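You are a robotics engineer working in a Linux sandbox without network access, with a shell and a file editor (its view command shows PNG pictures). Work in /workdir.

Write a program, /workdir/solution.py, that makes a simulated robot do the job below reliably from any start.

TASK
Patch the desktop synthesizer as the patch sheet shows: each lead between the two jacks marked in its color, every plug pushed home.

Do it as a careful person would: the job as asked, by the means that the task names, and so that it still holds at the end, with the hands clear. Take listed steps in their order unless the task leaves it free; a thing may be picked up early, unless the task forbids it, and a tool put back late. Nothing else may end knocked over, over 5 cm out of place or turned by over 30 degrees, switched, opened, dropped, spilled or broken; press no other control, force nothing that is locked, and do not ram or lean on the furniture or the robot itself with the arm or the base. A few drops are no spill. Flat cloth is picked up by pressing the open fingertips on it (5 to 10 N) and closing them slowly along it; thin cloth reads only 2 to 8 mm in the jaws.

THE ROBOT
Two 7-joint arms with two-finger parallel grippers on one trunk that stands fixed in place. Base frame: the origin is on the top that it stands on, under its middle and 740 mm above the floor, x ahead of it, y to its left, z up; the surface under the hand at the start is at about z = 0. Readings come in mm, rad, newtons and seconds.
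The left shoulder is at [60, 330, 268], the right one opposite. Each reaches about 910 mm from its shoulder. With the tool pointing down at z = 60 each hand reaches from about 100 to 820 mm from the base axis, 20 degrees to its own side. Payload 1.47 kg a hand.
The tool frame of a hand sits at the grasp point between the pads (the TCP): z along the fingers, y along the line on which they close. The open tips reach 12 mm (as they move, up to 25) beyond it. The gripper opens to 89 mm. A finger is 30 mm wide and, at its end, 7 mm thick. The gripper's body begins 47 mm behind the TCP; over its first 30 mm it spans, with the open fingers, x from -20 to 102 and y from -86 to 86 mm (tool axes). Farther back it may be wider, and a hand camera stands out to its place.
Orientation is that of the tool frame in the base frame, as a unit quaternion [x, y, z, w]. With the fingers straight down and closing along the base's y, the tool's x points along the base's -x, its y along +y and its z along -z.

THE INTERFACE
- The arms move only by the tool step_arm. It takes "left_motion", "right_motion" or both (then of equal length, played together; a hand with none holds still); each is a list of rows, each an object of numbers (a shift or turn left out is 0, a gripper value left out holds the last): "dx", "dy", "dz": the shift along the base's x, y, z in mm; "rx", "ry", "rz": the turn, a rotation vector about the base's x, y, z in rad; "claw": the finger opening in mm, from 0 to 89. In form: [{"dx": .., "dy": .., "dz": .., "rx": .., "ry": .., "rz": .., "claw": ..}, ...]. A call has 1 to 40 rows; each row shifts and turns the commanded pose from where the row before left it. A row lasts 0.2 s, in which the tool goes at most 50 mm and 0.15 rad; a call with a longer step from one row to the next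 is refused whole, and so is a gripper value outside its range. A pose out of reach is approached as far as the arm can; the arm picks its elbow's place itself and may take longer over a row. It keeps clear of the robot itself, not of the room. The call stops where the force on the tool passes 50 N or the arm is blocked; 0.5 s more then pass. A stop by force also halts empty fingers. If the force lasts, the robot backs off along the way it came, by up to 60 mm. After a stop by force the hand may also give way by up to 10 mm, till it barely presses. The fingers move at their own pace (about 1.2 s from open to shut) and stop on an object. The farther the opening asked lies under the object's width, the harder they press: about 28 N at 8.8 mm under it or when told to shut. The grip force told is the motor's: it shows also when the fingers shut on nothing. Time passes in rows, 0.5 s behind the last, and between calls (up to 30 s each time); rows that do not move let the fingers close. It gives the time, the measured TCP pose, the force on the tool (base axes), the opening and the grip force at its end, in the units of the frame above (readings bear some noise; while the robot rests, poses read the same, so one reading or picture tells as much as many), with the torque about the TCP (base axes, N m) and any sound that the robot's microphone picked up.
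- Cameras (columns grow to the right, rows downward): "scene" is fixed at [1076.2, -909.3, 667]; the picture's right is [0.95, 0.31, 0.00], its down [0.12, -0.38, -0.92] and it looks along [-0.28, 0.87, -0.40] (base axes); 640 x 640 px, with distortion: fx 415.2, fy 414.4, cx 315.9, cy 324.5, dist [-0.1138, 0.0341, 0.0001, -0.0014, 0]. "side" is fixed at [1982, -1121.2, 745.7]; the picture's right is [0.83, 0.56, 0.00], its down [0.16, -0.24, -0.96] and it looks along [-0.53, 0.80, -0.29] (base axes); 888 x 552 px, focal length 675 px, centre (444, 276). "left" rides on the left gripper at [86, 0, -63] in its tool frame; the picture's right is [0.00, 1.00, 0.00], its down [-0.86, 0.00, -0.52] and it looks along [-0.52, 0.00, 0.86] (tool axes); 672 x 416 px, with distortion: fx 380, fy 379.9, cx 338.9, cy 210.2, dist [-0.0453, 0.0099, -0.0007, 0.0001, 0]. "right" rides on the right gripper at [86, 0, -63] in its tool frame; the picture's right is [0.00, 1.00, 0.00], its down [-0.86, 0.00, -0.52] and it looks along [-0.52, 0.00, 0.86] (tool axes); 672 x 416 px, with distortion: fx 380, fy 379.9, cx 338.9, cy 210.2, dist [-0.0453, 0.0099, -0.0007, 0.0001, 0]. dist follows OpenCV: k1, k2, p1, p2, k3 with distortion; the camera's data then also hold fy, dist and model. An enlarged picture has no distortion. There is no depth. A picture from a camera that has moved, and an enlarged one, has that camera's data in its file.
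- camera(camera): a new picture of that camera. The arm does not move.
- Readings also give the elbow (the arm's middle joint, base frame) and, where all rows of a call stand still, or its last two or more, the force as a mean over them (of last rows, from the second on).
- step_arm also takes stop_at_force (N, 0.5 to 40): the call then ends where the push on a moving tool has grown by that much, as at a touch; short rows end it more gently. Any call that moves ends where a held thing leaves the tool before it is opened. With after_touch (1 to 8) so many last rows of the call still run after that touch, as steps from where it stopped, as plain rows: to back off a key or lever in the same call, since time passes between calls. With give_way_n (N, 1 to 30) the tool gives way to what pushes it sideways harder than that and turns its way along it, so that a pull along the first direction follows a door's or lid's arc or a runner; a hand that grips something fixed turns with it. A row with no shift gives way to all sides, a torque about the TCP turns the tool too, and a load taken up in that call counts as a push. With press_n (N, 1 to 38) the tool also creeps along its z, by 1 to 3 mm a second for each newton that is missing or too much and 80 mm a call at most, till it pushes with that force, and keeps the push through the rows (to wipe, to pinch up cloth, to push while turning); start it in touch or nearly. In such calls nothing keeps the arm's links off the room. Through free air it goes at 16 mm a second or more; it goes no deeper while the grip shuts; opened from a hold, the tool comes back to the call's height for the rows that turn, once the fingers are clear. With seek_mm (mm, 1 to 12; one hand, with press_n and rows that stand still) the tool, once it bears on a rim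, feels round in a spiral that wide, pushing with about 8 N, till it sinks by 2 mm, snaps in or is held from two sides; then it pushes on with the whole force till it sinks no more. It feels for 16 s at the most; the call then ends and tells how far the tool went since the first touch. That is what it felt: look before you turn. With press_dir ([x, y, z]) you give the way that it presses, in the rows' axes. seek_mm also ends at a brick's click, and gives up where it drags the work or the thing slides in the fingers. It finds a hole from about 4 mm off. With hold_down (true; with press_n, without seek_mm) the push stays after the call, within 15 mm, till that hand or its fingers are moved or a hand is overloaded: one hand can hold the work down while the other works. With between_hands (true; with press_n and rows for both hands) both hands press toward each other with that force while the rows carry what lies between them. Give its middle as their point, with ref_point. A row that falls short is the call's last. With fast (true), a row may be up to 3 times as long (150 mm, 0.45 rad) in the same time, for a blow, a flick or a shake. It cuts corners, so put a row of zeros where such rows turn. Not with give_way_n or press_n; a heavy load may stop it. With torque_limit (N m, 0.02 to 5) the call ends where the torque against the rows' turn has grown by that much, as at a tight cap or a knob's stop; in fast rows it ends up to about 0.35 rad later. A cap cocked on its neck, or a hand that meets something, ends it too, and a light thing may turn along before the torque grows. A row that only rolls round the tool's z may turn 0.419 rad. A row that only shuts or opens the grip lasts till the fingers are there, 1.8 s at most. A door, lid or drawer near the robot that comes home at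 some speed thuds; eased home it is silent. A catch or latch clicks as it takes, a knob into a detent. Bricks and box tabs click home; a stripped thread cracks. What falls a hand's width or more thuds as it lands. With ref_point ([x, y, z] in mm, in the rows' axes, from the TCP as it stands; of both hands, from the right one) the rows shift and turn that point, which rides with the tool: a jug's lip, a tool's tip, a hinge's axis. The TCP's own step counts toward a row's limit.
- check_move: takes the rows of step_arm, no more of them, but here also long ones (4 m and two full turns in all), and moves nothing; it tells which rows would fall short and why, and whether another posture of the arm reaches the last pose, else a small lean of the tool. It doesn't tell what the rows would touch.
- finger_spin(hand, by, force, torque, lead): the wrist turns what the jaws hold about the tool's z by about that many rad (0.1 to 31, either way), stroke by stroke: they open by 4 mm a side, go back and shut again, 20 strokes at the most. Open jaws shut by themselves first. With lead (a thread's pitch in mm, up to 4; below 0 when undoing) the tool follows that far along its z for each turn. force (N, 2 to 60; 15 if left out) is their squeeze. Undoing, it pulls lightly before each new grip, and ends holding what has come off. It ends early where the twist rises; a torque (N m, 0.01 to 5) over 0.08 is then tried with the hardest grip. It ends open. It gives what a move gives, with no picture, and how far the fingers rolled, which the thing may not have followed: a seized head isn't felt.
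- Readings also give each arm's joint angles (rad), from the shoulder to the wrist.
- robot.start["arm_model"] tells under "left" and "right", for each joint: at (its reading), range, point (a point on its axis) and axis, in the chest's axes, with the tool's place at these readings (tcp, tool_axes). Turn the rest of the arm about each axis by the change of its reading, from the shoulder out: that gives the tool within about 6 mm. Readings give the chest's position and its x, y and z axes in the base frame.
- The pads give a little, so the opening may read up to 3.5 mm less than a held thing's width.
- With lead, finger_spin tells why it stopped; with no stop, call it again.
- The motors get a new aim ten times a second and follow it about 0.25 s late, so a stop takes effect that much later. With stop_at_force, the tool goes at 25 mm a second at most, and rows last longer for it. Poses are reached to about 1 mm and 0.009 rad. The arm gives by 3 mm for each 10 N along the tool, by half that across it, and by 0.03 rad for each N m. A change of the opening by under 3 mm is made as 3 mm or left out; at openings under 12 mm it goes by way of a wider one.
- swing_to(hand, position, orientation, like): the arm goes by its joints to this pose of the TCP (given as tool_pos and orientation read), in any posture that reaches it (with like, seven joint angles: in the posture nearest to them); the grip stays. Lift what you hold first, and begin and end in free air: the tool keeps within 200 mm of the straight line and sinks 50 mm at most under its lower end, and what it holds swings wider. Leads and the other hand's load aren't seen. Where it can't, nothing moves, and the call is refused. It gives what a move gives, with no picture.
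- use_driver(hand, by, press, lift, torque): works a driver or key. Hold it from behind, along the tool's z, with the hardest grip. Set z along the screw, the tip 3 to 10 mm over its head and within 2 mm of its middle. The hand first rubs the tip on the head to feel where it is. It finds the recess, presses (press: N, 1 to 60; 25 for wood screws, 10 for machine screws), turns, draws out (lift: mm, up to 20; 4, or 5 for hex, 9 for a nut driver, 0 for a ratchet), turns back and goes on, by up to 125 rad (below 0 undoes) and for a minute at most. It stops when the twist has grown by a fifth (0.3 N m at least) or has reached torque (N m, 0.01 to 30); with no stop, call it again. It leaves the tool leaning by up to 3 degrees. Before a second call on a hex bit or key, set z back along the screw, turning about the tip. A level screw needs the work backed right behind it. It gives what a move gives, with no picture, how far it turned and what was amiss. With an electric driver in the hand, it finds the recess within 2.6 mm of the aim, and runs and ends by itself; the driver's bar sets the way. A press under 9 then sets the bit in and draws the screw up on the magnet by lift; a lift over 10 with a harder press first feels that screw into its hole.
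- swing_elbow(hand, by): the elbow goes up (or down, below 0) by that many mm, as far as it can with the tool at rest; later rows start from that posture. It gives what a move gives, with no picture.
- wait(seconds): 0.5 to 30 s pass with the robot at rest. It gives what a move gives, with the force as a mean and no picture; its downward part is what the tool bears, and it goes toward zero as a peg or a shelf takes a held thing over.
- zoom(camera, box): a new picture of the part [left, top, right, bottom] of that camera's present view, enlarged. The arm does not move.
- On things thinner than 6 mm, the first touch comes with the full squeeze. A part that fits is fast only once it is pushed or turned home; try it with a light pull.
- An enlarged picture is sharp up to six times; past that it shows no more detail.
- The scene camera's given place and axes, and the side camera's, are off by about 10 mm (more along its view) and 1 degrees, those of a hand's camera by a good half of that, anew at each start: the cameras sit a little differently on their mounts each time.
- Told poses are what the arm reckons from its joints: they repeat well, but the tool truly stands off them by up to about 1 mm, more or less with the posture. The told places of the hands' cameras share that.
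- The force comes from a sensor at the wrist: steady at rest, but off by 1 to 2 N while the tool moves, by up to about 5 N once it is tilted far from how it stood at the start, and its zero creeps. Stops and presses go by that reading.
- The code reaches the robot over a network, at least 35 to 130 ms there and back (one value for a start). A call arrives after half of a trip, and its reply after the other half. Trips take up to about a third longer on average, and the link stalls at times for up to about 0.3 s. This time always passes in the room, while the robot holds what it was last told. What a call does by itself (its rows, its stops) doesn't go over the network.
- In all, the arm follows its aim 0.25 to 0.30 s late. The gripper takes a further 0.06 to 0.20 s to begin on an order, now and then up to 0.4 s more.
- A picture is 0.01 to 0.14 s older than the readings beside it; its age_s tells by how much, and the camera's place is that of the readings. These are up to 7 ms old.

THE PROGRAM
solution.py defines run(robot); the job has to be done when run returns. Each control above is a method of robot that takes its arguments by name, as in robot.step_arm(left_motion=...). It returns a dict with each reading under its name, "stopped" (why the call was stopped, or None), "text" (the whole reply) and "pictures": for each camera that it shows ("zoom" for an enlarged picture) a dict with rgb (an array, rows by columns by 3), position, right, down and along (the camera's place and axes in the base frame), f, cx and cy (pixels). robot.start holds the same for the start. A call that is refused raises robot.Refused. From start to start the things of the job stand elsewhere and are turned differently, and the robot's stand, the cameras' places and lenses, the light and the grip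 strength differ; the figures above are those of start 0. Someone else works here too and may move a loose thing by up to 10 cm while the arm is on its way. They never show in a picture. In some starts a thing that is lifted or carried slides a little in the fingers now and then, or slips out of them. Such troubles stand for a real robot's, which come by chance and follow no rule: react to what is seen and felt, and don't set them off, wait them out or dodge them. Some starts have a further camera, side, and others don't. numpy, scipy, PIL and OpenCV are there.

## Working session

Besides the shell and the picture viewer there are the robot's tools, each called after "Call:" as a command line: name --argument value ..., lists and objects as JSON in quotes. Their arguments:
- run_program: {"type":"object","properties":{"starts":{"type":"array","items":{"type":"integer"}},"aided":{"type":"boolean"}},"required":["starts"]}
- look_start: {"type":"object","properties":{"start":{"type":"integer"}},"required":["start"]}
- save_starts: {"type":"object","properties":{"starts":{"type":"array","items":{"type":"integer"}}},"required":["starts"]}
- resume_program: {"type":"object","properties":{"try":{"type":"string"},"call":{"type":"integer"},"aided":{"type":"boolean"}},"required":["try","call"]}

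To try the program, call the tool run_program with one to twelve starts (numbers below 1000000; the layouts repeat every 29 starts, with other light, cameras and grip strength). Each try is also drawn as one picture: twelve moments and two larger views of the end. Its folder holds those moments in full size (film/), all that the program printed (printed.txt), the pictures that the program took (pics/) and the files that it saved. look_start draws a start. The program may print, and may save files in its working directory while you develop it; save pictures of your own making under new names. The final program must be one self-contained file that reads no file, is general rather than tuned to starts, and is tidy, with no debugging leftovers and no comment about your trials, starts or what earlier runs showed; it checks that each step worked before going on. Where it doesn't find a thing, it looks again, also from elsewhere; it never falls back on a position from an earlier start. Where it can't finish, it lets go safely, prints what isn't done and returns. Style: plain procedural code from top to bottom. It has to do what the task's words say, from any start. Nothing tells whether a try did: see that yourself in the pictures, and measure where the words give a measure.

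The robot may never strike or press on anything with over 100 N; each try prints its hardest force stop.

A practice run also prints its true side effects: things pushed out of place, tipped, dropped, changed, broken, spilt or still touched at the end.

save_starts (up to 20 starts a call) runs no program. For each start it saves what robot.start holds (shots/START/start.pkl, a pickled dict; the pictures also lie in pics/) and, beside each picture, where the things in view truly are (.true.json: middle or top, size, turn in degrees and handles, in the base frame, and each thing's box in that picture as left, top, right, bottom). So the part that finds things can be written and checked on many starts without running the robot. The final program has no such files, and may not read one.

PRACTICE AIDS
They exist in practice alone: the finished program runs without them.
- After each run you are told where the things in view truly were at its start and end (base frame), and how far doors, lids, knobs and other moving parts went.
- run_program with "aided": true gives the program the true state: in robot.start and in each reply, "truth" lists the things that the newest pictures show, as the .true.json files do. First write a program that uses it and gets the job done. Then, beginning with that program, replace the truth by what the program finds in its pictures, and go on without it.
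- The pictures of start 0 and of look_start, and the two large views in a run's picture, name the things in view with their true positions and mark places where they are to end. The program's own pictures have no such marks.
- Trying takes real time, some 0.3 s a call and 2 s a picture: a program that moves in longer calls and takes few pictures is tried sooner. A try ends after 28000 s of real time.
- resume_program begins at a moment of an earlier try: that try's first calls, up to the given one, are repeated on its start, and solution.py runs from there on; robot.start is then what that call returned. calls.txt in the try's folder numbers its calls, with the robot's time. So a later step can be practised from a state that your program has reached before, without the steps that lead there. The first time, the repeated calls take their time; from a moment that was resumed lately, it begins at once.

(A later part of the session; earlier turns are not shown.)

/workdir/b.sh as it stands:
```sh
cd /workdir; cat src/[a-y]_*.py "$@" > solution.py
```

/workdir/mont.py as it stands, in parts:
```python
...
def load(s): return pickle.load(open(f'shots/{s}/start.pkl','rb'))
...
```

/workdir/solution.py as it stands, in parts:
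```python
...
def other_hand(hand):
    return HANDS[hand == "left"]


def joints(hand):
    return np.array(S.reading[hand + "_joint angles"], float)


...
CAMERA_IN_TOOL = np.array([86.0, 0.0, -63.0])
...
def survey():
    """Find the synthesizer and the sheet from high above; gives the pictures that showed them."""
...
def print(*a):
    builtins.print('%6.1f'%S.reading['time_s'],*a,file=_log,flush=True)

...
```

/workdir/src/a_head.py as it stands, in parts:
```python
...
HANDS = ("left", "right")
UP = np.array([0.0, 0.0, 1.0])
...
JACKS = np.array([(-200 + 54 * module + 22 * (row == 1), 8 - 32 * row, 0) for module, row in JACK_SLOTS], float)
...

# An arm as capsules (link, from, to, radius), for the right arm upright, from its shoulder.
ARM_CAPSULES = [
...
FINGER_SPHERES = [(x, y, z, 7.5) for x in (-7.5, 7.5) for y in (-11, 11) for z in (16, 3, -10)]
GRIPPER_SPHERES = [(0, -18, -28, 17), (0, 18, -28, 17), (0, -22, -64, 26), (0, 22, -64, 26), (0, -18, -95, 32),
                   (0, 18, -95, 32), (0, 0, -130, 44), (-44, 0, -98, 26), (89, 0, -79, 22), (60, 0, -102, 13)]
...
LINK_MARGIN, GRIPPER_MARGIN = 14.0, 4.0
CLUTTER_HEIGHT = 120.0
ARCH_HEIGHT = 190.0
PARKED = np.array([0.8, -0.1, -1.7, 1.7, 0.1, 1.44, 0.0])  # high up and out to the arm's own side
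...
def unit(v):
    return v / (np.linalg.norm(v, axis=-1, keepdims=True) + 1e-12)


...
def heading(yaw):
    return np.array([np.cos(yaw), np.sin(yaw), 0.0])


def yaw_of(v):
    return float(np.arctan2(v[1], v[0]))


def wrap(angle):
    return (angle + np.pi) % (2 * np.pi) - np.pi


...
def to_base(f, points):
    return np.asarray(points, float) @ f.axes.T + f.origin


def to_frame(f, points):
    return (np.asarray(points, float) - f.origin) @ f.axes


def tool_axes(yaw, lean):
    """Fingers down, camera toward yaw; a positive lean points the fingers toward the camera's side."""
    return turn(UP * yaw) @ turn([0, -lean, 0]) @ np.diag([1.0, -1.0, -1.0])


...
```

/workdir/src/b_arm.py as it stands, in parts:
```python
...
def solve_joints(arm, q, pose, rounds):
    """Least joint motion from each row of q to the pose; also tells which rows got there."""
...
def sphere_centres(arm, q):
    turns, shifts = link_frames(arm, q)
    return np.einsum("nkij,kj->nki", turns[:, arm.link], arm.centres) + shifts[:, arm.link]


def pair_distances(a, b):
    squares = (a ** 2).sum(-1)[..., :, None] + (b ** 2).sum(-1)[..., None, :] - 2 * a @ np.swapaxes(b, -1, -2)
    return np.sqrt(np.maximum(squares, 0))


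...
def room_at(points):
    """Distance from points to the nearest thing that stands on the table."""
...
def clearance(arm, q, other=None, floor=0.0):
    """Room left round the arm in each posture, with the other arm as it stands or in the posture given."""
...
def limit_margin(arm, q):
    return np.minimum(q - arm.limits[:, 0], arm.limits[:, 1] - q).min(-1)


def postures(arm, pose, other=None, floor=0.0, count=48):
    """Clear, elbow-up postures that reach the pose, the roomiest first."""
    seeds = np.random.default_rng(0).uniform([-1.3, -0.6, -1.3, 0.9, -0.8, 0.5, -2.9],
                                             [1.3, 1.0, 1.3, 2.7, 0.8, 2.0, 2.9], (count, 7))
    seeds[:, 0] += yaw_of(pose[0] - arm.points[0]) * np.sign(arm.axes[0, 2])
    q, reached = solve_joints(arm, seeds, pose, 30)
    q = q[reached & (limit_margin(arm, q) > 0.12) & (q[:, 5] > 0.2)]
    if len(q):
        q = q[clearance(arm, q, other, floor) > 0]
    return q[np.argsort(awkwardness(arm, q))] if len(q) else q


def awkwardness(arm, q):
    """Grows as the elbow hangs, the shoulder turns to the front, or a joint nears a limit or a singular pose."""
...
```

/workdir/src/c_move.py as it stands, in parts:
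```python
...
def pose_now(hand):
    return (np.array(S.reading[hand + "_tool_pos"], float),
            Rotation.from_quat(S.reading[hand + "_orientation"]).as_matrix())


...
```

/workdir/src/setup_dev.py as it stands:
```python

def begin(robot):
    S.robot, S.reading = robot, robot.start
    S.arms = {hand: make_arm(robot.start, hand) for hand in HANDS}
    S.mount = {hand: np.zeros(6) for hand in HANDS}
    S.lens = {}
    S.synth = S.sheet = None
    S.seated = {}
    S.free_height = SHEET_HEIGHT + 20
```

```bash
cd /workdir; python3 - <<'E'
s=open('/workdir/src/a_head.py').read()
s=s.replace('''# An arm as capsules''','''# A lead: a cable between two plugs.  A plug's point is where it is gripped, its axis points to its tip.
CABLE_LENGTH = 250.0
BARREL_RADIUS, PIN_LENGTH, POINT_TO_TIP, POINT_TO_CABLE = 5.5, 14.0, 27.0, 22.0
GRIP_POINT = np.array([-6.6, 0.0, 24.4])  # in the tool frame
PICK_LEAN, UPRIGHT_TILT = np.radians(30), np.radians(20)
LOOSE_END_REACH = 215.0  # how far from a seated plug the other one lies flat

# An arm as capsules''')
open('/workdir/src/a_head.py','w').write(s)
E
cat > src/i_plan.py <<'E'

# ---------------------------------------------------------------- planning a plug's way
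#
# A plug is picked up lying, in a light grip, and is stood up in the fingers by pushing it against the
# synthesizer's front: either its back against the top edge or its pin against the wall.  Only then does the
# gripper fit between the seated plugs.  A station is (place of the plug's point, yaw, lean) of the tool.

def station_pose(station, held=GRIP_POINT):
    axes = tool_axes(*station[1:])
    return station[0] - axes @ held, axes


def foot_of(hand):
    return S.arms[hand].points[0] * [1, 1, 0]


def wrist_turn(hand, station):
    return wrap(station[1] - yaw_of(station[0] - foot_of(hand)))


def way_through(hand, stations):
    """Stations in short steps; the way goes round the arm's foot and keeps the wrist off its stop."""
    foot, way = foot_of(hand), []
    for a, b in zip(stations, stations[1:]):
        turns = wrist_turn(hand, a), wrist_turn(hand, b)
        radii = [min(260, np.linalg.norm((s[0] - foot)[:2])) for s in (a, b)]
        steps = int(np.ceil(max(np.linalg.norm(b[0] - a[0]) / 40, abs(turns[1] - turns[0]) / 0.25,
                                abs(b[2] - a[2]) / 0.15, 1)))
        for share in np.arange(1, steps + 1) / steps:
            out = a[0] + (b[0] - a[0]) * share - foot
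            out[:2] *= max(1, np.interp(share, (0, 1), radii) / np.linalg.norm(out[:2]))
            way.append((foot + out, yaw_of(out) + np.interp(share, (0, 1), turns), a[2] + (b[2] - a[2]) * share))
    return way


def raised(station, height):
    return np.r_[station[0][:2], height], station[1], station[2]


def pick_station(plug):
    dip = np.arcsin(-plug.axis[2])
    lean = min(np.clip(PICK_LEAN - dip, 0, PICK_LEAN), np.pi / 2 - UPRIGHT_TILT - dip)
    return plug.point, yaw_of(plug.axis), lean


def pivot_stations(u, by_pin):
    """Before the push, at its end, and clear of the wall again."""
    if by_pin:
        places, yaw = [(-113, 6), (-88.6, 6), (-102, 10)], S.synth.yaw + np.pi / 2
    else:
        places, yaw = [(-90.4, 22), (-90.4, -20), (-106, -10)], S.synth.yaw - np.pi / 2
    return [(to_base(S.synth, [u, v, z]), yaw, 0.0) for v, z in places]


def jack_station(jack, yaw, height, tilt=UPRIGHT_TILT):
    """The plug upright, with its tip so high over the jack."""
    return to_base(S.synth, JACKS[jack] + UP * (height + POINT_TO_TIP)), yaw, -tilt


def arch_points():
    """Points along the cables of the finished leads."""
    points, angle = [np.array([[0, 0, -999.0]])], np.linspace(0, np.pi, 13)[:, None]
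    for colour in set(S.seated.values()):
        ends = JACKS[[jack for jack in S.seated if S.seated[jack] == colour]]
        if len(ends) == 2:
            height = 0.45 * np.sqrt(max(CABLE_LENGTH ** 2 - ((ends[1] - ends[0]) ** 2).sum(), 0))
            points.append(ends[0] + (ends[1] - ends[0]) * (1 - np.cos(angle)) / 2 + UP * (35 + height * np.sin(angle)))
    return to_base(S.synth, np.concatenate(points))


def brushing(station, arches):
    """How much the gripper would push into the cables; the camera, which can hook them, counts most."""
    position, axes = station_pose(station)
    spheres = np.array(FINGER_SPHERES + GRIPPER_SPHERES, float)
    depth = spheres[:, 3] + 15 - pair_distances(spheres[:, :3] @ axes.T + position, arches).min(1)
    return np.maximum(depth, 0) @ np.where(spheres[:, 0] > 50, 4, 1) / 150


def hidden(station, jack, arches):
    """How near the seated plugs and their cables come to the camera's line of sight to the jack."""
    position, axes = station_pose(station)
    sight = np.linspace(position + axes @ CAMERA_IN_TOOL, to_base(S.synth, JACKS[jack]), 20)
    things = np.concatenate([arches] + [to_base(S.synth, JACKS[[j]] + [[0, 0, 8], [0, 0, 22]]) for j in S.seated])
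    return max(0, 18 - pair_distances(sight, things).min()) / 6


def cable_turn(station, other_end):
    """The cable leaves the fingers away from the camera: the cost of its having to go round them."""
    angle = abs(wrap(yaw_of(other_end - station[0]) - station[1] - np.pi))
    return 0.15 * angle + 1.5 * max(0, angle - 1.75)


def resting_places(jack, colour):
    """Places on the table for the loose end while the other plug sits in the jack, as (cost, place)."""
    others = [np.linspace(p[0].point, p[-1].point, 20) for c, p in S.lying.items() if c != colour and p]
    places = []
    for angle in np.radians(np.arange(-75, 76, 15)):
        along = heading(S.synth.yaw - np.pi / 2 + angle)
        place = (to_base(S.synth, JACKS[jack]) + LOOSE_END_REACH * along) * [1, 1, 0] + BARREL_RADIUS * UP
        feet = [np.linalg.norm(place - foot) for foot in (np.zeros(3), *map(foot_of, HANDS))]
        if to_frame(S.synth, place)[1] > -120 or min(feet) < 120 or cv2.pointPolygonTest(S.table, place[:2], True) < 0:
            continue
        pose = station_pose((place, yaw_of(along), PICK_LEAN))
        takers = sum(len(postures(S.arms[hand], pose, PARKED, count=16, least_bend=-1)) > 0 for hand in HANDS)
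        crowding = max(0, 70 - min([np.linalg.norm(o - place, axis=1).min() for o in others], default=70)) / 20
        if takers:
            places.append((crowding + max(0, 190 - min(feet)) / 50 + 0.2 * (2 - takers) + 0.1 * angle ** 2, place))
    return places


def carry_stations(pick, pivot, resting_place, height):
    """From the pick to the pivot; a lead that hangs free is laid down on the way."""
    lifted = raised(pick, pick[0][2] + 30)
    if resting_place is None:
        return [pick, lifted, raised(lifted, 105), raised(pivot, 115), pivot]
    high = raised((pick[0] - 60 * heading(pick[1]), *pick[1:]), height)
    over = raised((resting_place + 70 * heading(pivot[1]), *pivot[1:]), height)
    low = raised((0.3 * over[0] + 0.7 * pivot[0], *pivot[1:]), 160)
    return [pick, lifted, high, over, raised(over, 250), low, raised(pivot, pivot[0][2] + 25), pivot]


def transfer_stations(pivot_end, jack, yaw, tethered, tilt=UPRIGHT_TILT):
    """From the pivot to just over the jack."""
    over = jack_station(jack, yaw, 10, tilt)
    height = 200 if tethered else 140
    return [pivot_end, raised(pivot_end, height), raised(over, height), over]


def hanging_clear(way, arches):
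    """Whether a lead that hangs from the fingers passes everything on the level part of the way."""
    top = max(s[0][2] for s in way)
    points = np.array([s[0] - reach * heading(s[1]) - UP * drop for s in way if s[0][2] > top - 1
                       for reach, drop in ((70, 60), (75, 130), (75, 200), (75, 255))])
    feet = pair_distances(points[:, :2], np.array([foot_of(hand)[:2] for hand in HANDS]))
    return min(room_at(points).min() - 25, feet.min() - 90, pair_distances(points, arches).min() - 45) > 0


def follow(hand, tracks, stations):
    """Let the arm follow stations from each (first posture, present posture, worst awkwardness) that can."""
    first, q, worst = tracks
    arm = S.arms[hand]
    for station in stations:
        if len(q):
            q, reached = solve_joints(arm, q, station_pose(station), 5)
            good = reached & (limit_margin(arm, q) > 0.14) & (clearance(arm, q, PARKED) > 0)
            first, q, worst = first[good], q[good], np.maximum(worst, awkwardness(arm, q))[good]
    return first, q, worst


def first_tracks(hand, pick):
    """Postures over the plug, unlike each other, followed down to it."""
    over = raised(pick, HOVER_HEIGHT)
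    starts = []
    for q in postures(S.arms[hand], station_pose(over), PARKED, ARCH_HEIGHT):
        if all(np.abs(q - other).max() > 0.35 for other in starts):
            starts.append(q)
    starts = np.array(starts[:8]).reshape(-1, 7)
    return follow(hand, (starts, starts, np.zeros(len(starts))), way_through(hand, [over, pick]))


def ways_to_seat(colour, jacks, anchor, arches):
    """All choices of jack, resting place, pivot and last yaw, with what speaks against each."""
    yaws = S.synth.yaw + np.arange(12) * np.pi / 6
    pivots = {(u, by_pin): pivot_stations(u, by_pin) for u in range(-200, 201, 25) for by_pin in (False, True)
              if all(abs(JACKS[j, 0] - u) > 20 or JACKS[j, 1] > -40 for j in S.seated)}
    pivot_costs = {key: brushing(p[0], arches) + brushing(p[1], arches) for key, p in pivots.items()}
    ways = []
    for jack in jacks:
        lasts = {yaw: jack_station(jack, yaw, -PIN_LENGTH) for yaw in yaws}
        last_costs = {yaw: brushing(last, arches) + hidden(jack_station(jack, yaw, 5), jack, arches)
                      for yaw, last in lasts.items()}
        for place_cost, place in resting_places(jack, colour) if anchor is None else [(0, anchor)]:
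            for key, pivot in pivots.items():
                span = np.linalg.norm((pivot[0][0] - place)[:2])
                low, high = (165, 235) if anchor is None else (70, 190)
                if span > high + 30:
                    continue
                middle = raised((0.5 * (pivot[2][0] + lasts[yaws[0]][0]), pivot[2][1], 0), 200 - 60 * (anchor is None))
                cost = (place_cost + pivot_costs[key] + cable_turn(pivot[1], place) + 0.5 * brushing(middle, arches)
                        + max(0, low - span, span - high) / 40 + abs(key[0] - JACKS[jack, 0]) / 400)
                ways += [(cost + last_costs[yaw] + cable_turn(last, place) + 0.1 * abs(wrap(yaw - pivot[0][1])),
                          jack, None if anchor is not None else tuple(place), key, yaw) for yaw, last in lasts.items()]
    return ways


def plan_plug(colour, plugs, jacks, anchor, standing=None):
    """The best plan found to seat one of the plugs in one of the jacks, or None.

    The anchor is the top of the lead's seated plug, if it has one.  A hand that is standing over the plug
    starts from its present posture."""
    arches = arch_points()
    ways = ways_to_seat(colour, jacks, anchor, arches)
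    choices, picked, carried = [], {}, {}
    for hand in [standing] if standing else HANDS:
        for index, plug in enumerate(plugs):
            pick = pick_station(plug)
            if standing:
                q = joints(hand)[None]
                tracks = follow(hand, (q, q, np.zeros(1)), way_through(hand, [raised(pick, HOVER_HEIGHT), pick]))
            else:
                tracks = first_tracks(hand, pick)
            if len(tracks[0]):
                picked[hand, index] = tracks
                switch = 0.4 * (np.abs(joints(other_hand(hand)) - PARKED).max() > 0.35)
                for cost, jack, place, key, yaw in ways:
                    pivot, last = pivot_stations(*key)[0], jack_station(jack, yaw, 0)
                    turns = [wrist_turn(hand, s) for s in (pick, pivot, last)]
                    if np.abs(turns[1:]).max() < 2.9:
                        cost += switch + np.abs(np.diff(turns)) @ [0.1 if anchor is None else 0.35, 0.15]
                        choices.append((cost + tracks[2].min(), hand, index, jack, place, key, yaw))
    best, tried = None, 0
    for cost, hand, index, jack, place, key, yaw in sorted(choices, key=lambda choice: choice[0]):
        if tried > 600 or best and (cost > best.cost or tried > 80):
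            break
        pivot = pivot_stations(*key)
        if (hand, index, place, key) not in carried:
            carried[hand, index, place, key] = plan_carry(hand, picked[hand, index], plugs[index], pivot, place,
                                                          anchor, arches)
            tried += 1
        tracks, carry = carried[hand, index, place, key]
        if carry is None:
            continue
        stations = transfer_stations(pivot[2], jack, yaw, anchor is not None) + [jack_station(jack, yaw, -PIN_LENGTH)]
        first, _, worst = follow(hand, tracks, way_through(hand, stations + [raised(stations[-1], HOVER_HEIGHT)]))
        tried += 0.5
        if len(first):
            cost += worst.min() - picked[hand, index][2].min()
            if best is None or cost < best.cost:
                best = SimpleNamespace(cost=cost, hand=hand, posture=first[worst.argmin()], plug=plugs[index],
                                       jack=jack, carry=carry, pivot=pivot, yaw=yaw, resting_place=place)
    return best


def plan_carry(hand, tracks, plug, pivot, resting_place, anchor, arches):
    """The tracks that get through the pivot and the way there; None for the way where there is none."""
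    for height in (330, 400, 480) if anchor is None else (0,):
        way = way_through(hand, carry_stations(pick_station(plug), pivot[0], resting_place, height))
        if anchor is None and not hanging_clear(way, arches):
            continue
        tracks = follow(hand, tracks, way + way_through(hand, pivot))
        return tracks, way if len(tracks[0]) else None
    return tracks, None
E
python3 - <<'E'
s=open('/workdir/src/b_arm.py').read()
s=s.replace('floor=0.0, count=48):','floor=0.0, count=48, least_bend=0.2):').replace('(q[:, 5] > 0.2)','(q[:, 5] > least_bend)')
open('/workdir/src/b_arm.py','w').write(s)
s=open('/workdir/src/a_head.py').read()
s=s.replace('ARCH_HEIGHT = 190.0','ARCH_HEIGHT, HOVER_HEIGHT = 190.0, 215.0')
open('/workdir/src/a_head.py','w').write(s)
E
cat > dev/truth.py <<'E'

def true_plugs(truths,colour):
    """plugs of that colour from truth lists (latest wins)"""
    out=[]
    for T in truths[::-1]:
        if not T: continue
        L=[t for t in T if t['name']==colour+' mini lead']
        for t in T:
            if t['name']==colour+' mini plug':
                c=np.array(t['centre'],float)
                if any(np.linalg.norm(c-o.centre)<15 for o in out): continue
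                LL=L or [t for U in truths[::-1] if U for t in U if t['name']==colour+' mini lead']
                if not LL: continue
                e=min((np.array(x,float) for x in LL[0]['corners']),key=lambda x:np.linalg.norm(x-c))
                ax=unit(c-e)
                if t['tilt']==90: ax=unit(ax*[1,1,0]); c[2]-=.5
                out.append(SimpleNamespace(centre=c,axis=ax,point=c-6.5*ax))
    return out
E
cat > tmp/t8.py <<'E'
import sys; sys.path.insert(0,'/workdir')
import pickle,time,glob,numpy as np,cv2
import solution as m
from types import SimpleNamespace as NS
np.set_printoptions(precision=1,suppress=True,linewidth=170)
S=m.S
for s in map(int,sys.argv[1:]):
    d=pickle.load(open(f'/workdir/runs/016_start{s}/views/survey.pkl','rb'))
    m.begin(NS(start=pickle.load(open(f'/workdir/shots/{s}/start.pkl','rb'))))
    S.synth,S.sheet,S.mount,S.reading=d['synth'],d['sheet'],d['mount'],d['reading']; S.free_height=190
    import json
    T=[v.truth for v in d['views']+d['cal']]+[S.robot.start.get('truth')]+[json.load(open(f)) for f in glob.glob(f'/workdir/shots/{s}/pics/*.true.json')]
    T=[t if not isinstance(t,dict) else t.get('things') for t in T]
    S.lying={c:m.true_plugs(T,c) for c in m.COLOURS}
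    for c,p in S.lying.items():
        if len(p)==1: p.append(NS(point=p[0].point-294*p[0].axis,axis=-p[0].axis))
    pts=[p.point[:2] for P in S.lying.values() for p in P]+[m.foot_of(h)[:2] for h in m.HANDS]
    S.table=cv2.convexHull(np.array(pts,np.float32))
    patch=d['patch']
    feet=np.array([m.to_frame(S.synth,m.foot_of(h)) for h in m.HANDS])
    print('start',s,'feet',feet[:,:2].ravel())
    rev=any(f[1]<0 and 0<f[0]<260 for f in feet)
    order=sorted(patch,key=lambda c:m.JACKS[patch[c],0].mean()*(-1 if rev else 1))
    for c in order:
        plugs=S.lying[c]; jacks=list(patch[c]); anchor=None
        for k in range(2):
            t=time.time(); p=m.plan_plug(c,plugs,jacks,anchor)
            if p is None: print('  ',c,k,'NONE',len(plugs),'%.1f'%(time.time()-t)); 
            else:
                pv=m.to_frame(S.synth,p.pivot[1][0]); 
                print('  %-6s %s %s j%d(%d,%d) %.2f pivot %s u=%d yaw %d H %d rest %s  %.1fs'%(c,p.hand[0],'' if k else 'FB'[int(m.to_frame(S.synth,p.plug.point)[1]>-90)],p.jack,*m.JACKS[p.jack,:2],p.cost,'pin' if pv[2]>0 else 'rear',round(pv[0]),round(np.degrees(m.wrap(p.yaw-S.synth.yaw))),max(x[0][2] for x in p.carry),p.resting_place and m.to_frame(S.synth,p.resting_place)[:2].round(),time.time()-t))
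                S.reading=dict(S.reading); S.reading[p.hand+'_joint angles']=p.posture; S.reading[m.other_hand(p.hand)+'_joint angles']=m.PARKED
            if p is None:
                for j in jacks: S.seated[j]=c
                break
            S.seated[p.jack]=c; jacks.remove(p.jack)
            if k==0:
                J=m.to_base(S.synth,m.JACKS[p.jack]); anchor=J+[0,0,35]
                plugs=[NS(point=np.array(p.resting_place),axis=m.unit((p.resting_place-J)*[1,1,0]))]
        S.lying[c]=[]
E
./b.sh src/setup_dev.py dev/truth.py; export OMP_NUM_THREADS=1; (python3 tmp/t8.py 0 > tmp/o0.txt 2>&1 &) ; python3 tmp/t8.py 1; sleep 5; cat tmp/o0.txt
```

```text
start 1 feet [-530.5 -140.4  128.  -184. ]
   white 0 NONE 0 0.1
   blue 0 NONE 2 0.2
   purple 0 NONE 0 0.1
   pink 0 NONE 0 0.1
   green 0 NONE 2 0.2
   yellow 0 NONE 2 0.2
   orange 0 NONE 2 0.2
   red 0 NONE 2 0.3
start 0 feet [ 214.9  347.4 -445.   342.3]
   red 0 NONE 2 0.4
   orange 0 NONE 2 0.4
   yellow 0 NONE 2 0.4
   green 0 NONE 2 0.4
   pink 0 NONE 0 0.2
   purple 0 NONE 2 0.4
   blue 0 NONE 2 0.4
   white 0 NONE 0 0.3
```

```bash
cd /workdir; python3 - <<'E'
s=open('tmp/t8.py').read()
s=s.replace("    pts=[p.point","""    def lane(c,a,b,w):
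        A,B=S.lying[a],S.lying[b]
        S.lying[c]=[NS(point=p.point+w*(min(B,key=lambda o:np.linalg.norm(o.point-p.point)).point-p.point),axis=p.axis) for p in A]
    lane('pink','yellow','blue',.5); lane('white','yellow','blue',-.5); lane('purple','red','green',-1)
    pts=[p.point""")
s=s.replace("    for c in order:","    if 'DBG' in __import__('os').environ: exec(open('/workdir/tmp/dbg.py').read()); break\n    for c in order:")
open('tmp/t8.py','w').write(s)
E
cat > tmp/dbg.py <<'E'
for p in S.lying['red']:
    pick=m.pick_station(p); print(pick)
    for h in m.HANDS:
        Q=m.postures(S.arms[h],m.station_pose(m.raised(pick,215)),m.PARKED,190); print(h,len(Q),len(m.first_tracks(h,pick)[0]))
print(m.resting_places(1,'red'))
print(len(m.ways_to_seat('red',[1,2],None,m.arch_points())))
E
DBG=1 python3 tmp/t8.py 0
```

```text
start 0 feet [ 214.9  347.4 -445.   342.3]
(array([ 636.5, -178. ,   13.5]), 0.0, np.float64(0.5235987755982988))
left 33 0
right 38 0
(array([ 342.5, -174. ,   13.5]), 3.141592653589793, np.float64(0.5235987755982988))
left 29 0
right 26 0
[]
0
```

```bash
cd /workdir; cat > tmp/dbg.py <<'E'
for p in S.lying['red']:
    pick=m.pick_station(p)
    for h in m.HANDS:
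        A=S.arms[h]
        Q=m.postures(A,m.station_pose(m.raised(pick,215)),m.PARKED,190)[:1]
        for st in m.way_through(h,[m.raised(pick,215),pick]): Q,ok=m.solve_joints(A,Q,m.station_pose(st),5)
        C=m.sphere_centres(A,Q)[0]
        print(h,ok,Q,m.clearance(A,Q,m.PARKED),[(l,round((C[:,2]-A.padded)[A.link==l].min()),round((m.room_at(C)-A.padded)[A.link==l].min())) for l in range(3,8)])
E
DBG=1 python3 tmp/t8.py 0;DBG=1 python3 tmp/t8.py 1
```

```text
start 0 feet [ 214.9  347.4 -445.   342.3]
left [ True] [[ 1.   1.1 -0.3  1.1 -0.3  0.6  1.1]] [-8.2] [(3, 280, 9), (4, 300, 144), (5, 238, 158), (6, 112, 96), (7, 13, 71)]
right [ True] [[ 0.5  0.5 -0.3  2.2 -0.6 -0.   0.9]] [-8.] [(3, 339, 119), (4, 366, 198), (5, 243, 200), (6, 112, 96), (7, 13, 71)]
left [ True] [[ 0.8  0.9  0.2  1.3  0.3  1.3 -2.3]] [-8.2] [(3, 305, 34), (4, 345, 164), (5, 228, 175), (6, 112, 77), (7, 13, 21)]
right [ True] [[ 2.3 -0.9 -1.9  2.3 -0.6  1.2 -2.2]] [-8.1] [(3, 307, 211), (4, 299, 220), (5, 222, 192), (6, 112, 77), (7, 13, 21)]
start 1 feet [-530.5 -140.4  128.  -184. ]
left [ True] [[ 1.2 -0.5  0.2  3.1  0.9  0.8 -2.5]] [-29.4] [(3, 345, 316), (4, 424, 220), (5, 251, 183), (6, 112, 98), (7, 13, 66)]
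right [ True] [[ 1.3  0.4  0.2  2.2  0.7  0.7 -2.2]] [-8.2] [(3, 349, 129), (4, 402, 79), (5, 231, 62), (6, 112, 68), (7, 13, 66)]
left [ True] [[ 0.7 -0.2  0.   2.9 -1.7  0.3  2.3]] [-8.2] [(3, 359, 242), (4, 426, 244), (5, 293, 238), (6, 112, 94), (7, 13, 51)]
right [ True] [[ 1.4  0.4 -0.2  2.1 -0.8  0.6  2. ]] [-8.3] [(3, 347, 124), (4, 397, 121), (5, 286, 123), (6, 112, 94), (7, 13, 51)]
```

```bash
cd /workdir; sed -i 's/^CLUTTER_HEIGHT = 120.0/CLUTTER_HEIGHT = 105.0/' src/a_head.py; ./b.sh src/setup_dev.py dev/truth.py; export OMP_NUM_THREADS=1; (python3 tmp/t8.py 0 > tmp/o0.txt 2>&1 &) ; python3 tmp/t8.py 1; sleep 10; cat tmp/o0.txt
```

```text
start 1 feet [-530.5 -140.4  128.  -184. ]
   white 0 NONE 2 0.2
   blue 0 NONE 2 0.2
   purple 0 NONE 2 0.2
   pink 0 NONE 2 0.2
   green 0 NONE 2 0.2
   yellow 0 NONE 2 0.2
   orange 0 NONE 2 0.2
   red 0 NONE 2 0.3
start 0 feet [ 214.9  347.4 -445.   342.3]
   red 0 NONE 2 0.4
   orange 0 NONE 2 0.3
   yellow 0 NONE 2 0.4
   green 0 NONE 2 0.4
   pink 0 NONE 2 0.3
   purple 0 NONE 2 0.4
   blue 0 NONE 2 0.3
   white 0 NONE 2 0.3
```

```bash
cd /workdir; sed -i 's/^CLUTTER_HEIGHT = 105.0/CLUTTER_HEIGHT = 98.0/' src/a_head.py; ./b.sh src/setup_dev.py dev/truth.py; export OMP_NUM_THREADS=1; (python3 tmp/t8.py 0 > tmp/o0.txt 2>&1 &) ; python3 tmp/t8.py 1; sleep 10; cat tmp/o0.txt
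```

```text
start 1 feet [-530.5 -140.4  128.  -184. ]
   white 0 NONE 2 0.2
  blue   r F j11(38,-24) 3.65 pivot pin u=-200 yaw 60 H 330 rest [ -69. -210.]  0.3s
  blue   l  j17(124,-56) 4.26 pivot rear u=-150 yaw 90 H 115 rest None  1.8s
  purple r B j13(70,8) 2.81 pivot pin u=-200 yaw 90 H 330 rest [ -37. -178.]  0.9s
  purple l  j12(16,-56) 1.20 pivot rear u=-25 yaw -120 H 115 rest None  0.2s
   pink 0 NONE 2 0.5
  green  r B j10(16,8) 2.77 pivot pin u=-200 yaw 90 H 330 rest [ -40. -200.]  0.6s
  green  l  j7(-92,-56) 0.97 pivot rear u=-100 yaw -90 H 115 rest None  0.1s
   yellow 0 NONE 2 0.2
  orange r B j5(-92,8) 2.41 pivot pin u=-175 yaw 90 H 330 rest [ -36. -200.]  0.6s
  orange l  j4(-146,-56) 1.06 pivot rear u=-125 yaw -90 H 115 rest None  0.2s
  red    r B j1(-200,-56) 2.08 pivot pin u=-200 yaw 90 H 330 rest [-352. -208.]  1.7s
  red    l  j2(-146,8) 2.79 pivot rear u=-125 yaw 90 H 115 rest None  0.2s
start 0 feet [ 214.9  347.4 -445.   342.3]
  red    r B j1(-200,-56) 1.44 pivot pin u=-200 yaw 90 H 330 rest [ -48. -208.]  1.9s
  red    l  j2(-146,8) 1.70 pivot rear u=-125 yaw -30 H 115 rest None  0.1s
  orange r B j5(-92,8) 2.13 pivot pin u=0 yaw 90 H 330 rest [-148. -200.]  2.1s
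  orange r  j4(-146,-56) 0.76 pivot rear u=-125 yaw -90 H 115 rest None  0.2s
  yellow l F j8(-38,8) 2.22 pivot pin u=-50 yaw 90 H 330 rest [ 114. -144.]  1.1s
  yellow l  j3(-124,-24) 1.67 pivot rear u=-75 yaw -60 H 115 rest None  0.1s
  green  r B j10(16,8) 2.00 pivot pin u=100 yaw 90 H 330 rest [ -40. -200.]  2.2s
  green  r  j7(-92,-56) 0.87 pivot rear u=-75 yaw -90 H 115 rest None  0.1s
  pink   l F j14(92,-24) 2.16 pivot pin u=100 yaw 90 H 330 rest [ -60. -176.]  1.4s
  pink   r  j9(-38,-56) 1.59 pivot rear u=0 yaw -90 H 115 rest None  0.1s
  purple r F j13(70,8) 2.33 pivot pin u=100 yaw 90 H 330 rest [ -37. -178.]  1.1s
  purple r  j12(16,-56) 1.15 pivot rear u=50 yaw -90 H 115 rest None  0.3s
  blue   l F j17(124,-56) 2.94 pivot pin u=100 yaw 30 H 330 rest [ -62. -164.]  1.7s
  blue   l  j11(38,-24) 2.80 pivot rear u=50 yaw -90 H 115 rest None  0.1s
  white  l F j18(178,8) 2.27 pivot rear u=200 yaw -30 H 330 rest [  26. -144.]  0.7s
  white  l  j15(70,-56) 1.58 pivot rear u=175 yaw -90 H 115 rest None  0.1s
```

```bash
cd /workdir; cat > tmp/dbg.py <<'E'
for c in ('white','yellow','pink','blue') if feet[1,0]>-300 and feet[1,0]<300 else ('purple','red','green','orange'):
  for p in S.lying[c]:
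    pick=m.pick_station(p); out=''
    for h in m.HANDS:
        out+=' | '+h[0]
        for flip in (0,np.pi):
          for lean in (30,20,10,0,-15):
            st=(pick[0],pick[1]+flip,np.radians(lean))
            out+=' %d/%d'%(len(m.postures(S.arms[h],m.station_pose(st),m.PARKED,least_bend=-2))>0,len(m.first_tracks(h,st)[0]))
          out+=' ;'
    print('%-6s'%c,p.point[:2].round(),out)
E
DBG=1 python3 tmp/t8.py 1;DBG=1 python3 tmp/t8.py 6; DBG=1 python3 tmp/t8.py 4
```

```text
start 1 feet [-530.5 -140.4  128.  -184. ]
white  [  22. -453.]  | l 0/0 0/0 0/0 0/0 0/0 ; 0/0 0/0 0/0 0/0 0/0 ; | r 0/0 0/0 0/0 0/0 0/0 ; 0/0 0/0 0/0 0/0 0/0 ;
white  [ 317. -463.]  | l 0/0 0/0 0/0 0/0 0/0 ; 0/0 0/0 0/0 0/0 0/0 ; | r 1/0 1/1 1/5 1/7 1/8 ; 1/4 1/7 1/7 1/6 1/1 ;
yellow [  21. -485.]  | l 0/0 0/0 0/0 0/0 0/0 ; 0/0 0/0 0/0 0/0 0/0 ; | r 0/0 0/0 0/0 0/0 0/0 ; 1/0 0/0 0/0 0/0 0/0 ;
yellow [ 316. -495.]  | l 0/0 0/0 0/0 0/0 0/0 ; 0/0 0/0 0/0 0/0 0/0 ; | r 1/0 1/2 1/5 1/7 1/8 ; 1/5 1/6 1/8 1/6 1/2 ;
pink   [  20. -517.]  | l 0/0 0/0 0/0 0/0 0/0 ; 0/0 0/0 0/0 0/0 0/0 ; | r 0/0 0/0 0/0 0/0 0/0 ; 1/4 1/1 0/0 0/0 0/0 ;
pink   [ 315. -527.]  | l 0/0 0/0 0/0 0/0 0/0 ; 0/0 0/0 0/0 0/0 0/0 ; | r 1/1 1/5 1/7 1/7 1/8 ; 1/6 1/7 1/7 1/7 1/4 ;
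blue   [  19. -549.]  | l 0/0 0/0 0/0 0/0 0/0 ; 0/0 0/0 0/0 0/0 0/0 ; | r 1/3 1/1 0/0 1/1 1/5 ; 1/4 1/5 1/2 1/1 1/2 ;
blue   [ 314. -559.]  | l 0/0 0/0 0/0 0/0 0/0 ; 0/0 0/0 0/0 0/0 0/0 ; | r 1/6 1/5 1/7 1/8 1/8 ; 1/6 1/7 1/8 1/7 1/6 ;
start 6 feet [-507.2 -184.1  152.8 -179.6]
white  [  17. -452.]  | l 0/0 0/0 0/0 0/0 0/0 ; 0/0 0/0 0/0 0/0 0/0 ; | r 0/0 0/0 0/0 0/0 0/0 ; 0/0 0/0 0/0 0/0 0/0 ;
white  [ 312. -452.]  | l 0/0 0/0 0/0 0/0 0/0 ; 0/0 0/0 0/0 0/0 0/0 ; | r 1/0 1/0 1/3 1/5 1/7 ; 1/4 1/7 1/7 1/4 1/1 ;
yellow [  17. -484.]  | l 0/0 0/0 0/0 0/0 0/0 ; 0/0 0/0 0/0 0/0 0/0 ; | r 0/0 0/0 0/0 0/0 0/0 ; 1/0 0/0 0/0 0/0 0/0 ;
yellow [ 312. -484.]  | l 0/0 0/0 0/0 0/0 0/0 ; 0/0 0/0 0/0 0/0 0/0 ; | r 1/0 1/1 1/4 1/7 1/8 ; 1/5 1/7 1/7 1/5 1/1 ;
pink   [  17. -516.]  | l 0/0 0/0 0/0 0/0 0/0 ; 0/0 0/0 0/0 0/0 0/0 ; | r 0/0 0/0 0/0 0/0 0/0 ; 1/4 1/1 0/0 0/0 0/0 ;
pink   [ 312. -516.]  | l 0/0 0/0 0/0 0/0 0/0 ; 0/0 0/0 0/0 0/0 0/0 ; | r 1/0 1/5 1/6 1/7 1/8 ; 1/6 1/7 1/7 1/7 1/4 ;
blue   [  17. -548.]  | l 0/0 0/0 0/0 0/0 0/0 ; 0/0 0/0 0/0 0/0 0/0 ; | r 1/2 1/0 0/0 1/1 1/5 ; 1/5 1/5 1/2 1/1 1/2 ;
blue   [ 312. -548.]  | l 0/0 0/0 0/0 0/0 0/0 ; 0/0 0/0 0/0 0/0 0/0 ; | r 1/4 1/5 1/7 1/7 1/8 ; 1/6 1/7 1/8 1/6 1/5 ;
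start 4 feet [-192.  -204.2  462.1 -115.6]
purple [ -6. 407.]  | l 0/0 0/0 0/0 0/0 0/0 ; 0/0 0/0 0/0 0/0 0/0 ; | r 0/0 0/0 0/0 0/0 0/0 ; 0/0 0/0 0/0 0/0 0/0 ;
purple [289. 408.]  | l 0/0 1/0 1/0 1/3 1/8 ; 1/5 1/6 1/6 1/2 1/0 ; | r 0/0 0/0 0/0 0/0 0/0 ; 0/0 0/0 0/0 0/0 0/0 ;
red    [ -6. 439.]  | l 0/0 0/0 0/0 0/0 0/0 ; 0/0 0/0 0/0 0/0 0/0 ; | r 0/0 0/0 0/0 0/0 0/0 ; 0/0 0/0 0/0 0/0 0/0 ;
red    [289. 440.]  | l 1/0 1/0 1/1 1/5 1/7 ; 1/5 1/7 1/6 1/3 1/0 ; | r 0/0 0/0 0/0 0/0 0/0 ; 0/0 0/0 0/0 0/0 0/0 ;
green  [ -6. 471.]  | l 0/0 0/0 0/0 0/0 0/0 ; 1/2 0/0 0/0 0/0 0/0 ; | r 0/0 0/0 0/0 0/0 0/0 ; 0/0 0/0 0/0 0/0 0/0 ;
green  [289. 472.]  | l 1/0 1/0 1/1 1/5 1/7 ; 1/6 1/7 1/7 1/4 1/0 ; | r 0/0 0/0 0/0 0/0 0/0 ; 0/0 0/0 0/0 0/0 0/0 ;
orange [ -6. 503.]  | l 0/0 0/0 0/0 0/0 0/0 ; 1/3 1/0 0/0 0/0 0/0 ; | r 0/0 0/0 0/0 0/0 0/0 ; 0/0 0/0 0/0 0/0 0/0 ;
orange [289. 504.]  | l 1/0 1/1 1/4 1/7 1/7 ; 1/7 1/8 1/6 1/6 1/1 ; | r 0/0 0/0 0/0 0/0 0/0 ; 0/0 0/0 0/0 0/0 0/0 ;
```

```bash
cd /workdir; python3 - <<'E'
s=open('src/i_plan.py').read()
s=s.replace('''def pick_station(plug):
    dip = np.arcsin(-plug.axis[2])
    lean = min(np.clip(PICK_LEAN - dip, 0, PICK_LEAN), np.pi / 2 - UPRIGHT_TILT - dip)
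    return plug.point, yaw_of(plug.axis), lean
''','''def station_now(hand):
    position, axes = pose_now(hand)
    yaw = yaw_of(axes[:, 1]) + np.pi / 2
    return position + axes @ GRIP_POINT, yaw, np.arcsin(axes[:, 2] @ heading(yaw))


def dip_of(plug):
    return np.arcsin(-plug.axis[2])


def pick_station(plug):
    """Only a corner of the pads takes the barrel, so that the plug can turn in them."""
    lean = min(np.clip(PICK_LEAN - dip_of(plug), 0, PICK_LEAN), np.pi / 2 - UPRIGHT_TILT - dip_of(plug))
    return plug.point, yaw_of(plug.axis), lean
''')
s=s.replace('''def hanging_clear(way, arches):''','''def hanging_clear(way, arches, flip=0.0):''').replace("s[0] - reach * heading(s[1]) - UP * drop","s[0] - reach * heading(s[1] + flip) - UP * drop")
s=s.replace('''def first_tracks(hand, pick):
    """Postures over the plug, unlike each other, followed down to it."""
    over = raised(pick, HOVER_HEIGHT)
    starts = []
''','''def first_tracks(hand, pick, standing):
    """Postures over the plug, unlike each other, followed down to it; or only the present one."""
    over = raised(pick, HOVER_HEIGHT)
    if standing:
        q = joints(hand)[None]
        return follow(hand, (q, q, np.zeros(1)), way_through(hand, [station_now(hand), over, pick]))
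    starts = []
''')
s=s.replace('''            if standing:
                q = joints(hand)[None]
                tracks = follow(hand, (q, q, np.zeros(1)), way_through(hand, [raised(pick, HOVER_HEIGHT), pick]))
            else:
                tracks = first_tracks(hand, pick)
''','''            tracks = first_tracks(hand, pick, standing)
''')
s=s.replace('''plug=plugs[index],
                                       jack=jack,''','''plug=plugs[index],
                                       pick=pick_station(plugs[index]), jack=jack,''')
s=s.replace('''    others = [np.linspace(p[0].point, p[-1].point, 20) for c, p in S.lying.items() if c != colour and p]
    places = []
''','''    places = []
''')
s=s.replace('''        feet = [np.linalg.norm(place - foot) for foot in (np.zeros(3), *map(foot_of, HANDS))]
        if to_frame(S.synth, place)[1] > -120 or min(feet) < 120 or cv2.pointPolygonTest(S.table, place[:2], True) < 0:
            continue
        pose = station_pose((place, yaw_of(along), PICK_LEAN))
        takers = sum(len(postures(S.arms[hand], pose, PARKED, count=16, least_bend=-1)) > 0 for hand in HANDS)
        crowding = max(0, 70 - min([np.linalg.norm(o - place, axis=1).min() for o in others], default=70)) / 20
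        if takers:
            places.append((crowding + max(0, 190 - min(feet)) / 50 + 0.2 * (2 - takers) + 0.1 * angle ** 2, place))
    return places
''','''        cost = lying_cost(place, yaw_of(along), colour)
        if cost is not None:
            places.append((cost + 0.1 * angle ** 2, place))
    return places
''')
s=s.replace('''def resting_places(jack, colour):''','''def feet_distance(points):
    return pair_distances(np.atleast_2d(points)[:, :2], np.array([(0, 0)] + [foot_of(h)[:2] for h in HANDS])).min()


def on_table(place):
    return cv2.pointPolygonTest(S.table, place[:2], True) > -10


def crowding(points, colour):
    """Grows as the points near the other leads that lie about."""
    others = [np.linspace(p[0].point, p[-1].point, 20) for c, p in S.lying.items() if c != colour and p]
    nearest = min([pair_distances(np.atleast_2d(points), line).min() for line in others], default=70)
    return max(0, 70 - nearest) / 20


def lying_cost(place, yaw, colour):
    """What speaks against leaving a plug there to be picked up later; None if it could not be."""
    if room_at(place[None])[0] < 40 or feet_distance(place) < 120 or not on_table(place):
        return None
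    pose = station_pose((place, yaw, PICK_LEAN))
    takers = sum(len(postures(S.arms[hand], pose, PARKED, count=16, least_bend=-1)) > 0 for hand in HANDS)
    if takers == 0:
        return None
    return crowding(place, colour) + max(0, 190 - feet_distance(place)) / 50 + 0.2 * (2 - takers)


def resting_places(jack, colour):''')
s+='''

def laying_places(colour, anchor_jack):
    """Where to put a lead down for a better pick: (cost, held plug's place, its yaw, the far plug's place)."""
    if anchor_jack is not None:
        jack = to_base(S.synth, JACKS[anchor_jack])
        return [(cost, place, yaw_of(place - jack), None) for cost, place in resting_places(anchor_jack, colour)]
    places = []
    for u in range(-180, 181, 60):
        for v in (-125, -165, -205):
            far = to_base(S.synth, [u, v, 0]) * [1, 1, 0] + BARREL_RADIUS * UP
            for angle in np.radians([0, 20, -20, 180, 160, 200]):
                yaw = S.synth.yaw + angle
                line = np.linspace(far, far + (CABLE_LENGTH + 2 * POINT_TO_CABLE) * heading(yaw), 12)
                if room_at(line).min() > 25 and feet_distance(line) > 90 and on_table(line[-1]):
                    cost = lying_cost(far, yaw + np.pi, colour)
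                    if cost is not None:
                        places.append((cost + 0.1 * crowding(line, colour), line[-1], yaw, far))
    return places


def plan_move(colour, plugs, anchor_jack, standing=None):
    """A plan to take a plug in any grip and lay its lead down where it can be picked up properly, or None."""
    arches, choices = arch_points(), []
    places = laying_places(colour, anchor_jack)
    for hand in [standing] if standing else HANDS:
        for plug in plugs:
            depth = plug.point - 4 * np.cos(dip_of(plug)) * UP
            for flip, lean in ((0, min(0, pick_station(plug)[2])), (np.pi, 0)):
                pick = depth, yaw_of(plug.axis) + flip, lean
                tracks = first_tracks(hand, pick, standing)
                if len(tracks[0]):
                    choices += [(place[0] + tracks[2].min(), hand, plug, pick, flip, tracks, place) for place in places]
    best = None
    for cost, hand, plug, pick, flip, tracks, (place_cost, place, yaw, far) in sorted(choices, key=lambda c: c[0])[:150]:
        if best and cost > best.cost:
            break
        down = place + UP * (10 + POINT_TO_TIP * abs(plug.axis[2])), yaw + flip, pick[2]
        for height in (330, 400, 480) if far is not None else (max(105, pick[0][2] + 60),):
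            stations = [pick, raised(pick, height), raised(down, height), down]
            if far is not None:
                stations[2:3] = [(far + reach * heading(yaw) + z * UP, *down[1:])
                                 for reach, z in ((45, height), (45, 270), (180, 170), (262, 75))]
            way = way_through(hand, stations)
            if far is None or hanging_clear(way, arches, flip):
                first, _, worst = follow(hand, tracks, way + way_through(hand, [down, raised(down, HOVER_HEIGHT)]))
                if len(first) and (best is None or place_cost + worst.min() < best.cost):
                    laid = [SimpleNamespace(point=place, axis=heading(yaw))]
                    laid += [] if far is None else [SimpleNamespace(point=far, axis=-heading(yaw))]
                    best = SimpleNamespace(cost=place_cost + worst.min(), hand=hand, posture=first[worst.argmin()],
                                           plug=plug, pick=pick, jack=None, carry=way, laid=laid)
                break
    return best
'''
open('src/i_plan.py','w').write(s)
s=open('tmp/t8.py').read()
s=s.replace("""            if p is None: print('  ',c,k,'NONE'""","""            if p is None or p.cost>3.5:
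                mv=m.plan_move(c,plugs,None if k==0 else first)
                print('     direct',p and round(p.cost,2),'move',mv and (mv.hand,round(mv.cost,2),max(x[0][2] for x in mv.carry),[m.to_frame(S.synth,l.point)[:2].round() for l in mv.laid]),'%.1f'%(time.time()-t))
                if mv: plugs=mv.laid; p=m.plan_plug(c,plugs,jacks,anchor)
            if p: first=p.jack
            if p is None: print('  ',c,k,'NONE'""")
open('tmp/t8.py','w').write(s)
E
./b.sh src/setup_dev.py dev/truth.py; export OMP_NUM_THREADS=1; (python3 tmp/t8.py 4 > tmp/o0.txt 2>&1 &) ; python3 tmp/t8.py 6; sleep 10; cat tmp/o0.txt
```

```text
start 6 feet [-507.2 -184.1  152.8 -179.6]
     direct None move ('right', np.float64(1.97), np.float64(335.5), [array([-294., -125.]), array([   0., -125.])]) 0.6
  white  r F j15(70,-56) 3.22 pivot pin u=-150 yaw 90 H 330 rest [ -37. -242.]  1.6s
     direct None move ('left', np.float64(1.86), np.float64(105.0), [array([ -37., -242.])]) 0.2
   white 1 NONE 1 0.3
  blue   r F j11(38,-24) 3.05 pivot pin u=-150 yaw 60 H 400 rest [ -18. -232.]  0.4s
  blue   l  j17(124,-56) 3.03 pivot rear u=0 yaw -150 H 115 rest None  1.0s
  purple r B j13(70,8) 2.95 pivot pin u=-200 yaw 90 H 330 rest [ -37. -178.]  2.5s
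  purple l  j12(16,-56) 1.12 pivot rear u=0 yaw -120 H 115 rest None  0.2s
     direct None move ('right', np.float64(1.72), np.float64(335.5), [array([-294., -125.]), array([   0., -125.])]) 0.8
  pink   l F j14(92,-24) 3.05 pivot pin u=-150 yaw 90 H 330 rest [ -15. -210.]  1.4s
     direct None move ('left', np.float64(0.71), np.float64(105.0), [array([ -15., -210.])]) 0.3
   pink 1 NONE 1 0.4
  green  r B j10(16,8) 3.11 pivot pin u=-200 yaw 90 H 330 rest [ -40. -200.]  2.3s
  green  l  j7(-92,-56) 0.94 pivot rear u=-100 yaw -90 H 115 rest None  0.1s
     direct None move ('right', np.float64(1.88), np.float64(335.5), [array([-294., -125.]), array([   0., -125.])]) 0.7
  yellow l F j3(-124,-24) 1.88 pivot pin u=-150 yaw 120 H 330 rest [ -16. -210.]  1.2s
  yellow l  j8(-38,8) 1.86 pivot rear u=-125 yaw 90 H 115 rest None  0.3s
  orange r B j5(-92,8) 2.65 pivot pin u=-175 yaw 90 H 330 rest [ -36. -200.]  2.2s
  orange l  j4(-146,-56) 1.15 pivot rear u=-125 yaw -90 H 115 rest None  0.3s
  red    r B j1(-200,-56) 1.75 pivot pin u=-200 yaw 90 H 330 rest [-352. -208.]  0.7s
  red    l  j2(-146,8) 2.94 pivot rear u=-125 yaw 90 H 115 rest None  0.2s
start 4 feet [-192.  -204.2  462.1 -115.6]
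     direct None move ('left', np.float64(2.1), np.float64(335.5), [array([ 234., -125.]), array([ -60., -125.])]) 0.6
  red    r F j2(-146,8) 3.11 pivot pin u=125 yaw 90 H 330 rest [ -39. -178.]  2.5s
  red    r  j1(-200,-56) 1.52 pivot rear u=-50 yaw -30 H 115 rest None  0.5s
     direct None move ('left', np.float64(1.77), np.float64(335.5), [array([ 234., -125.]), array([ -60., -125.])]) 0.6
  orange r F j5(-92,8) 3.10 pivot pin u=125 yaw 90 H 330 rest [ -36. -200.]  1.3s
  orange r  j4(-146,-56) 1.24 pivot rear u=-50 yaw -30 H 115 rest None  0.6s
  yellow l B j8(-38,8) 2.80 pivot pin u=100 yaw 90 H 400 rest [ -38. -207.]  1.1s
  yellow r  j3(-124,-24) 1.85 pivot rear u=-50 yaw -60 H 115 rest None  0.2s
     direct None move ('left', np.float64(2.06), np.float64(335.5), [array([ 234., -125.]), array([ -60., -125.])]) 0.5
  green  r F j10(16,8) 2.65 pivot pin u=100 yaw 90 H 330 rest [ -40. -200.]  1.2s
  green  r  j7(-92,-56) 1.00 pivot rear u=-50 yaw -60 H 115 rest None  0.3s
  pink   l B j14(92,-24) 2.17 pivot pin u=125 yaw 90 H 330 rest [ -15. -210.]  1.1s
  pink   r  j9(-38,-56) 1.49 pivot rear u=-25 yaw -90 H 115 rest None  0.2s
     direct None move ('left', np.float64(2.2), np.float64(335.5), [array([ 234., -125.]), array([ -60., -125.])]) 0.5
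  purple r F j13(70,8) 2.61 pivot pin u=125 yaw 90 H 330 rest [ -37. -178.]  1.3s
  purple r  j12(16,-56) 1.10 pivot rear u=75 yaw -90 H 115 rest None  0.2s
  blue   l B j17(124,-56) 2.17 pivot pin u=125 yaw 60 H 330 rest [ -28. -208.]  0.9s
  blue   l  j11(38,-24) 3.22 pivot rear u=50 yaw -90 H 115 rest None  0.1s
  white  l F j18(178,8) 2.11 pivot pin u=200 yaw 90 H 480 rest [  26. -144.]  0.6s
  white  r  j15(70,-56) 2.14 pivot rear u=50 yaw -90 H 115 rest None  0.5s
```

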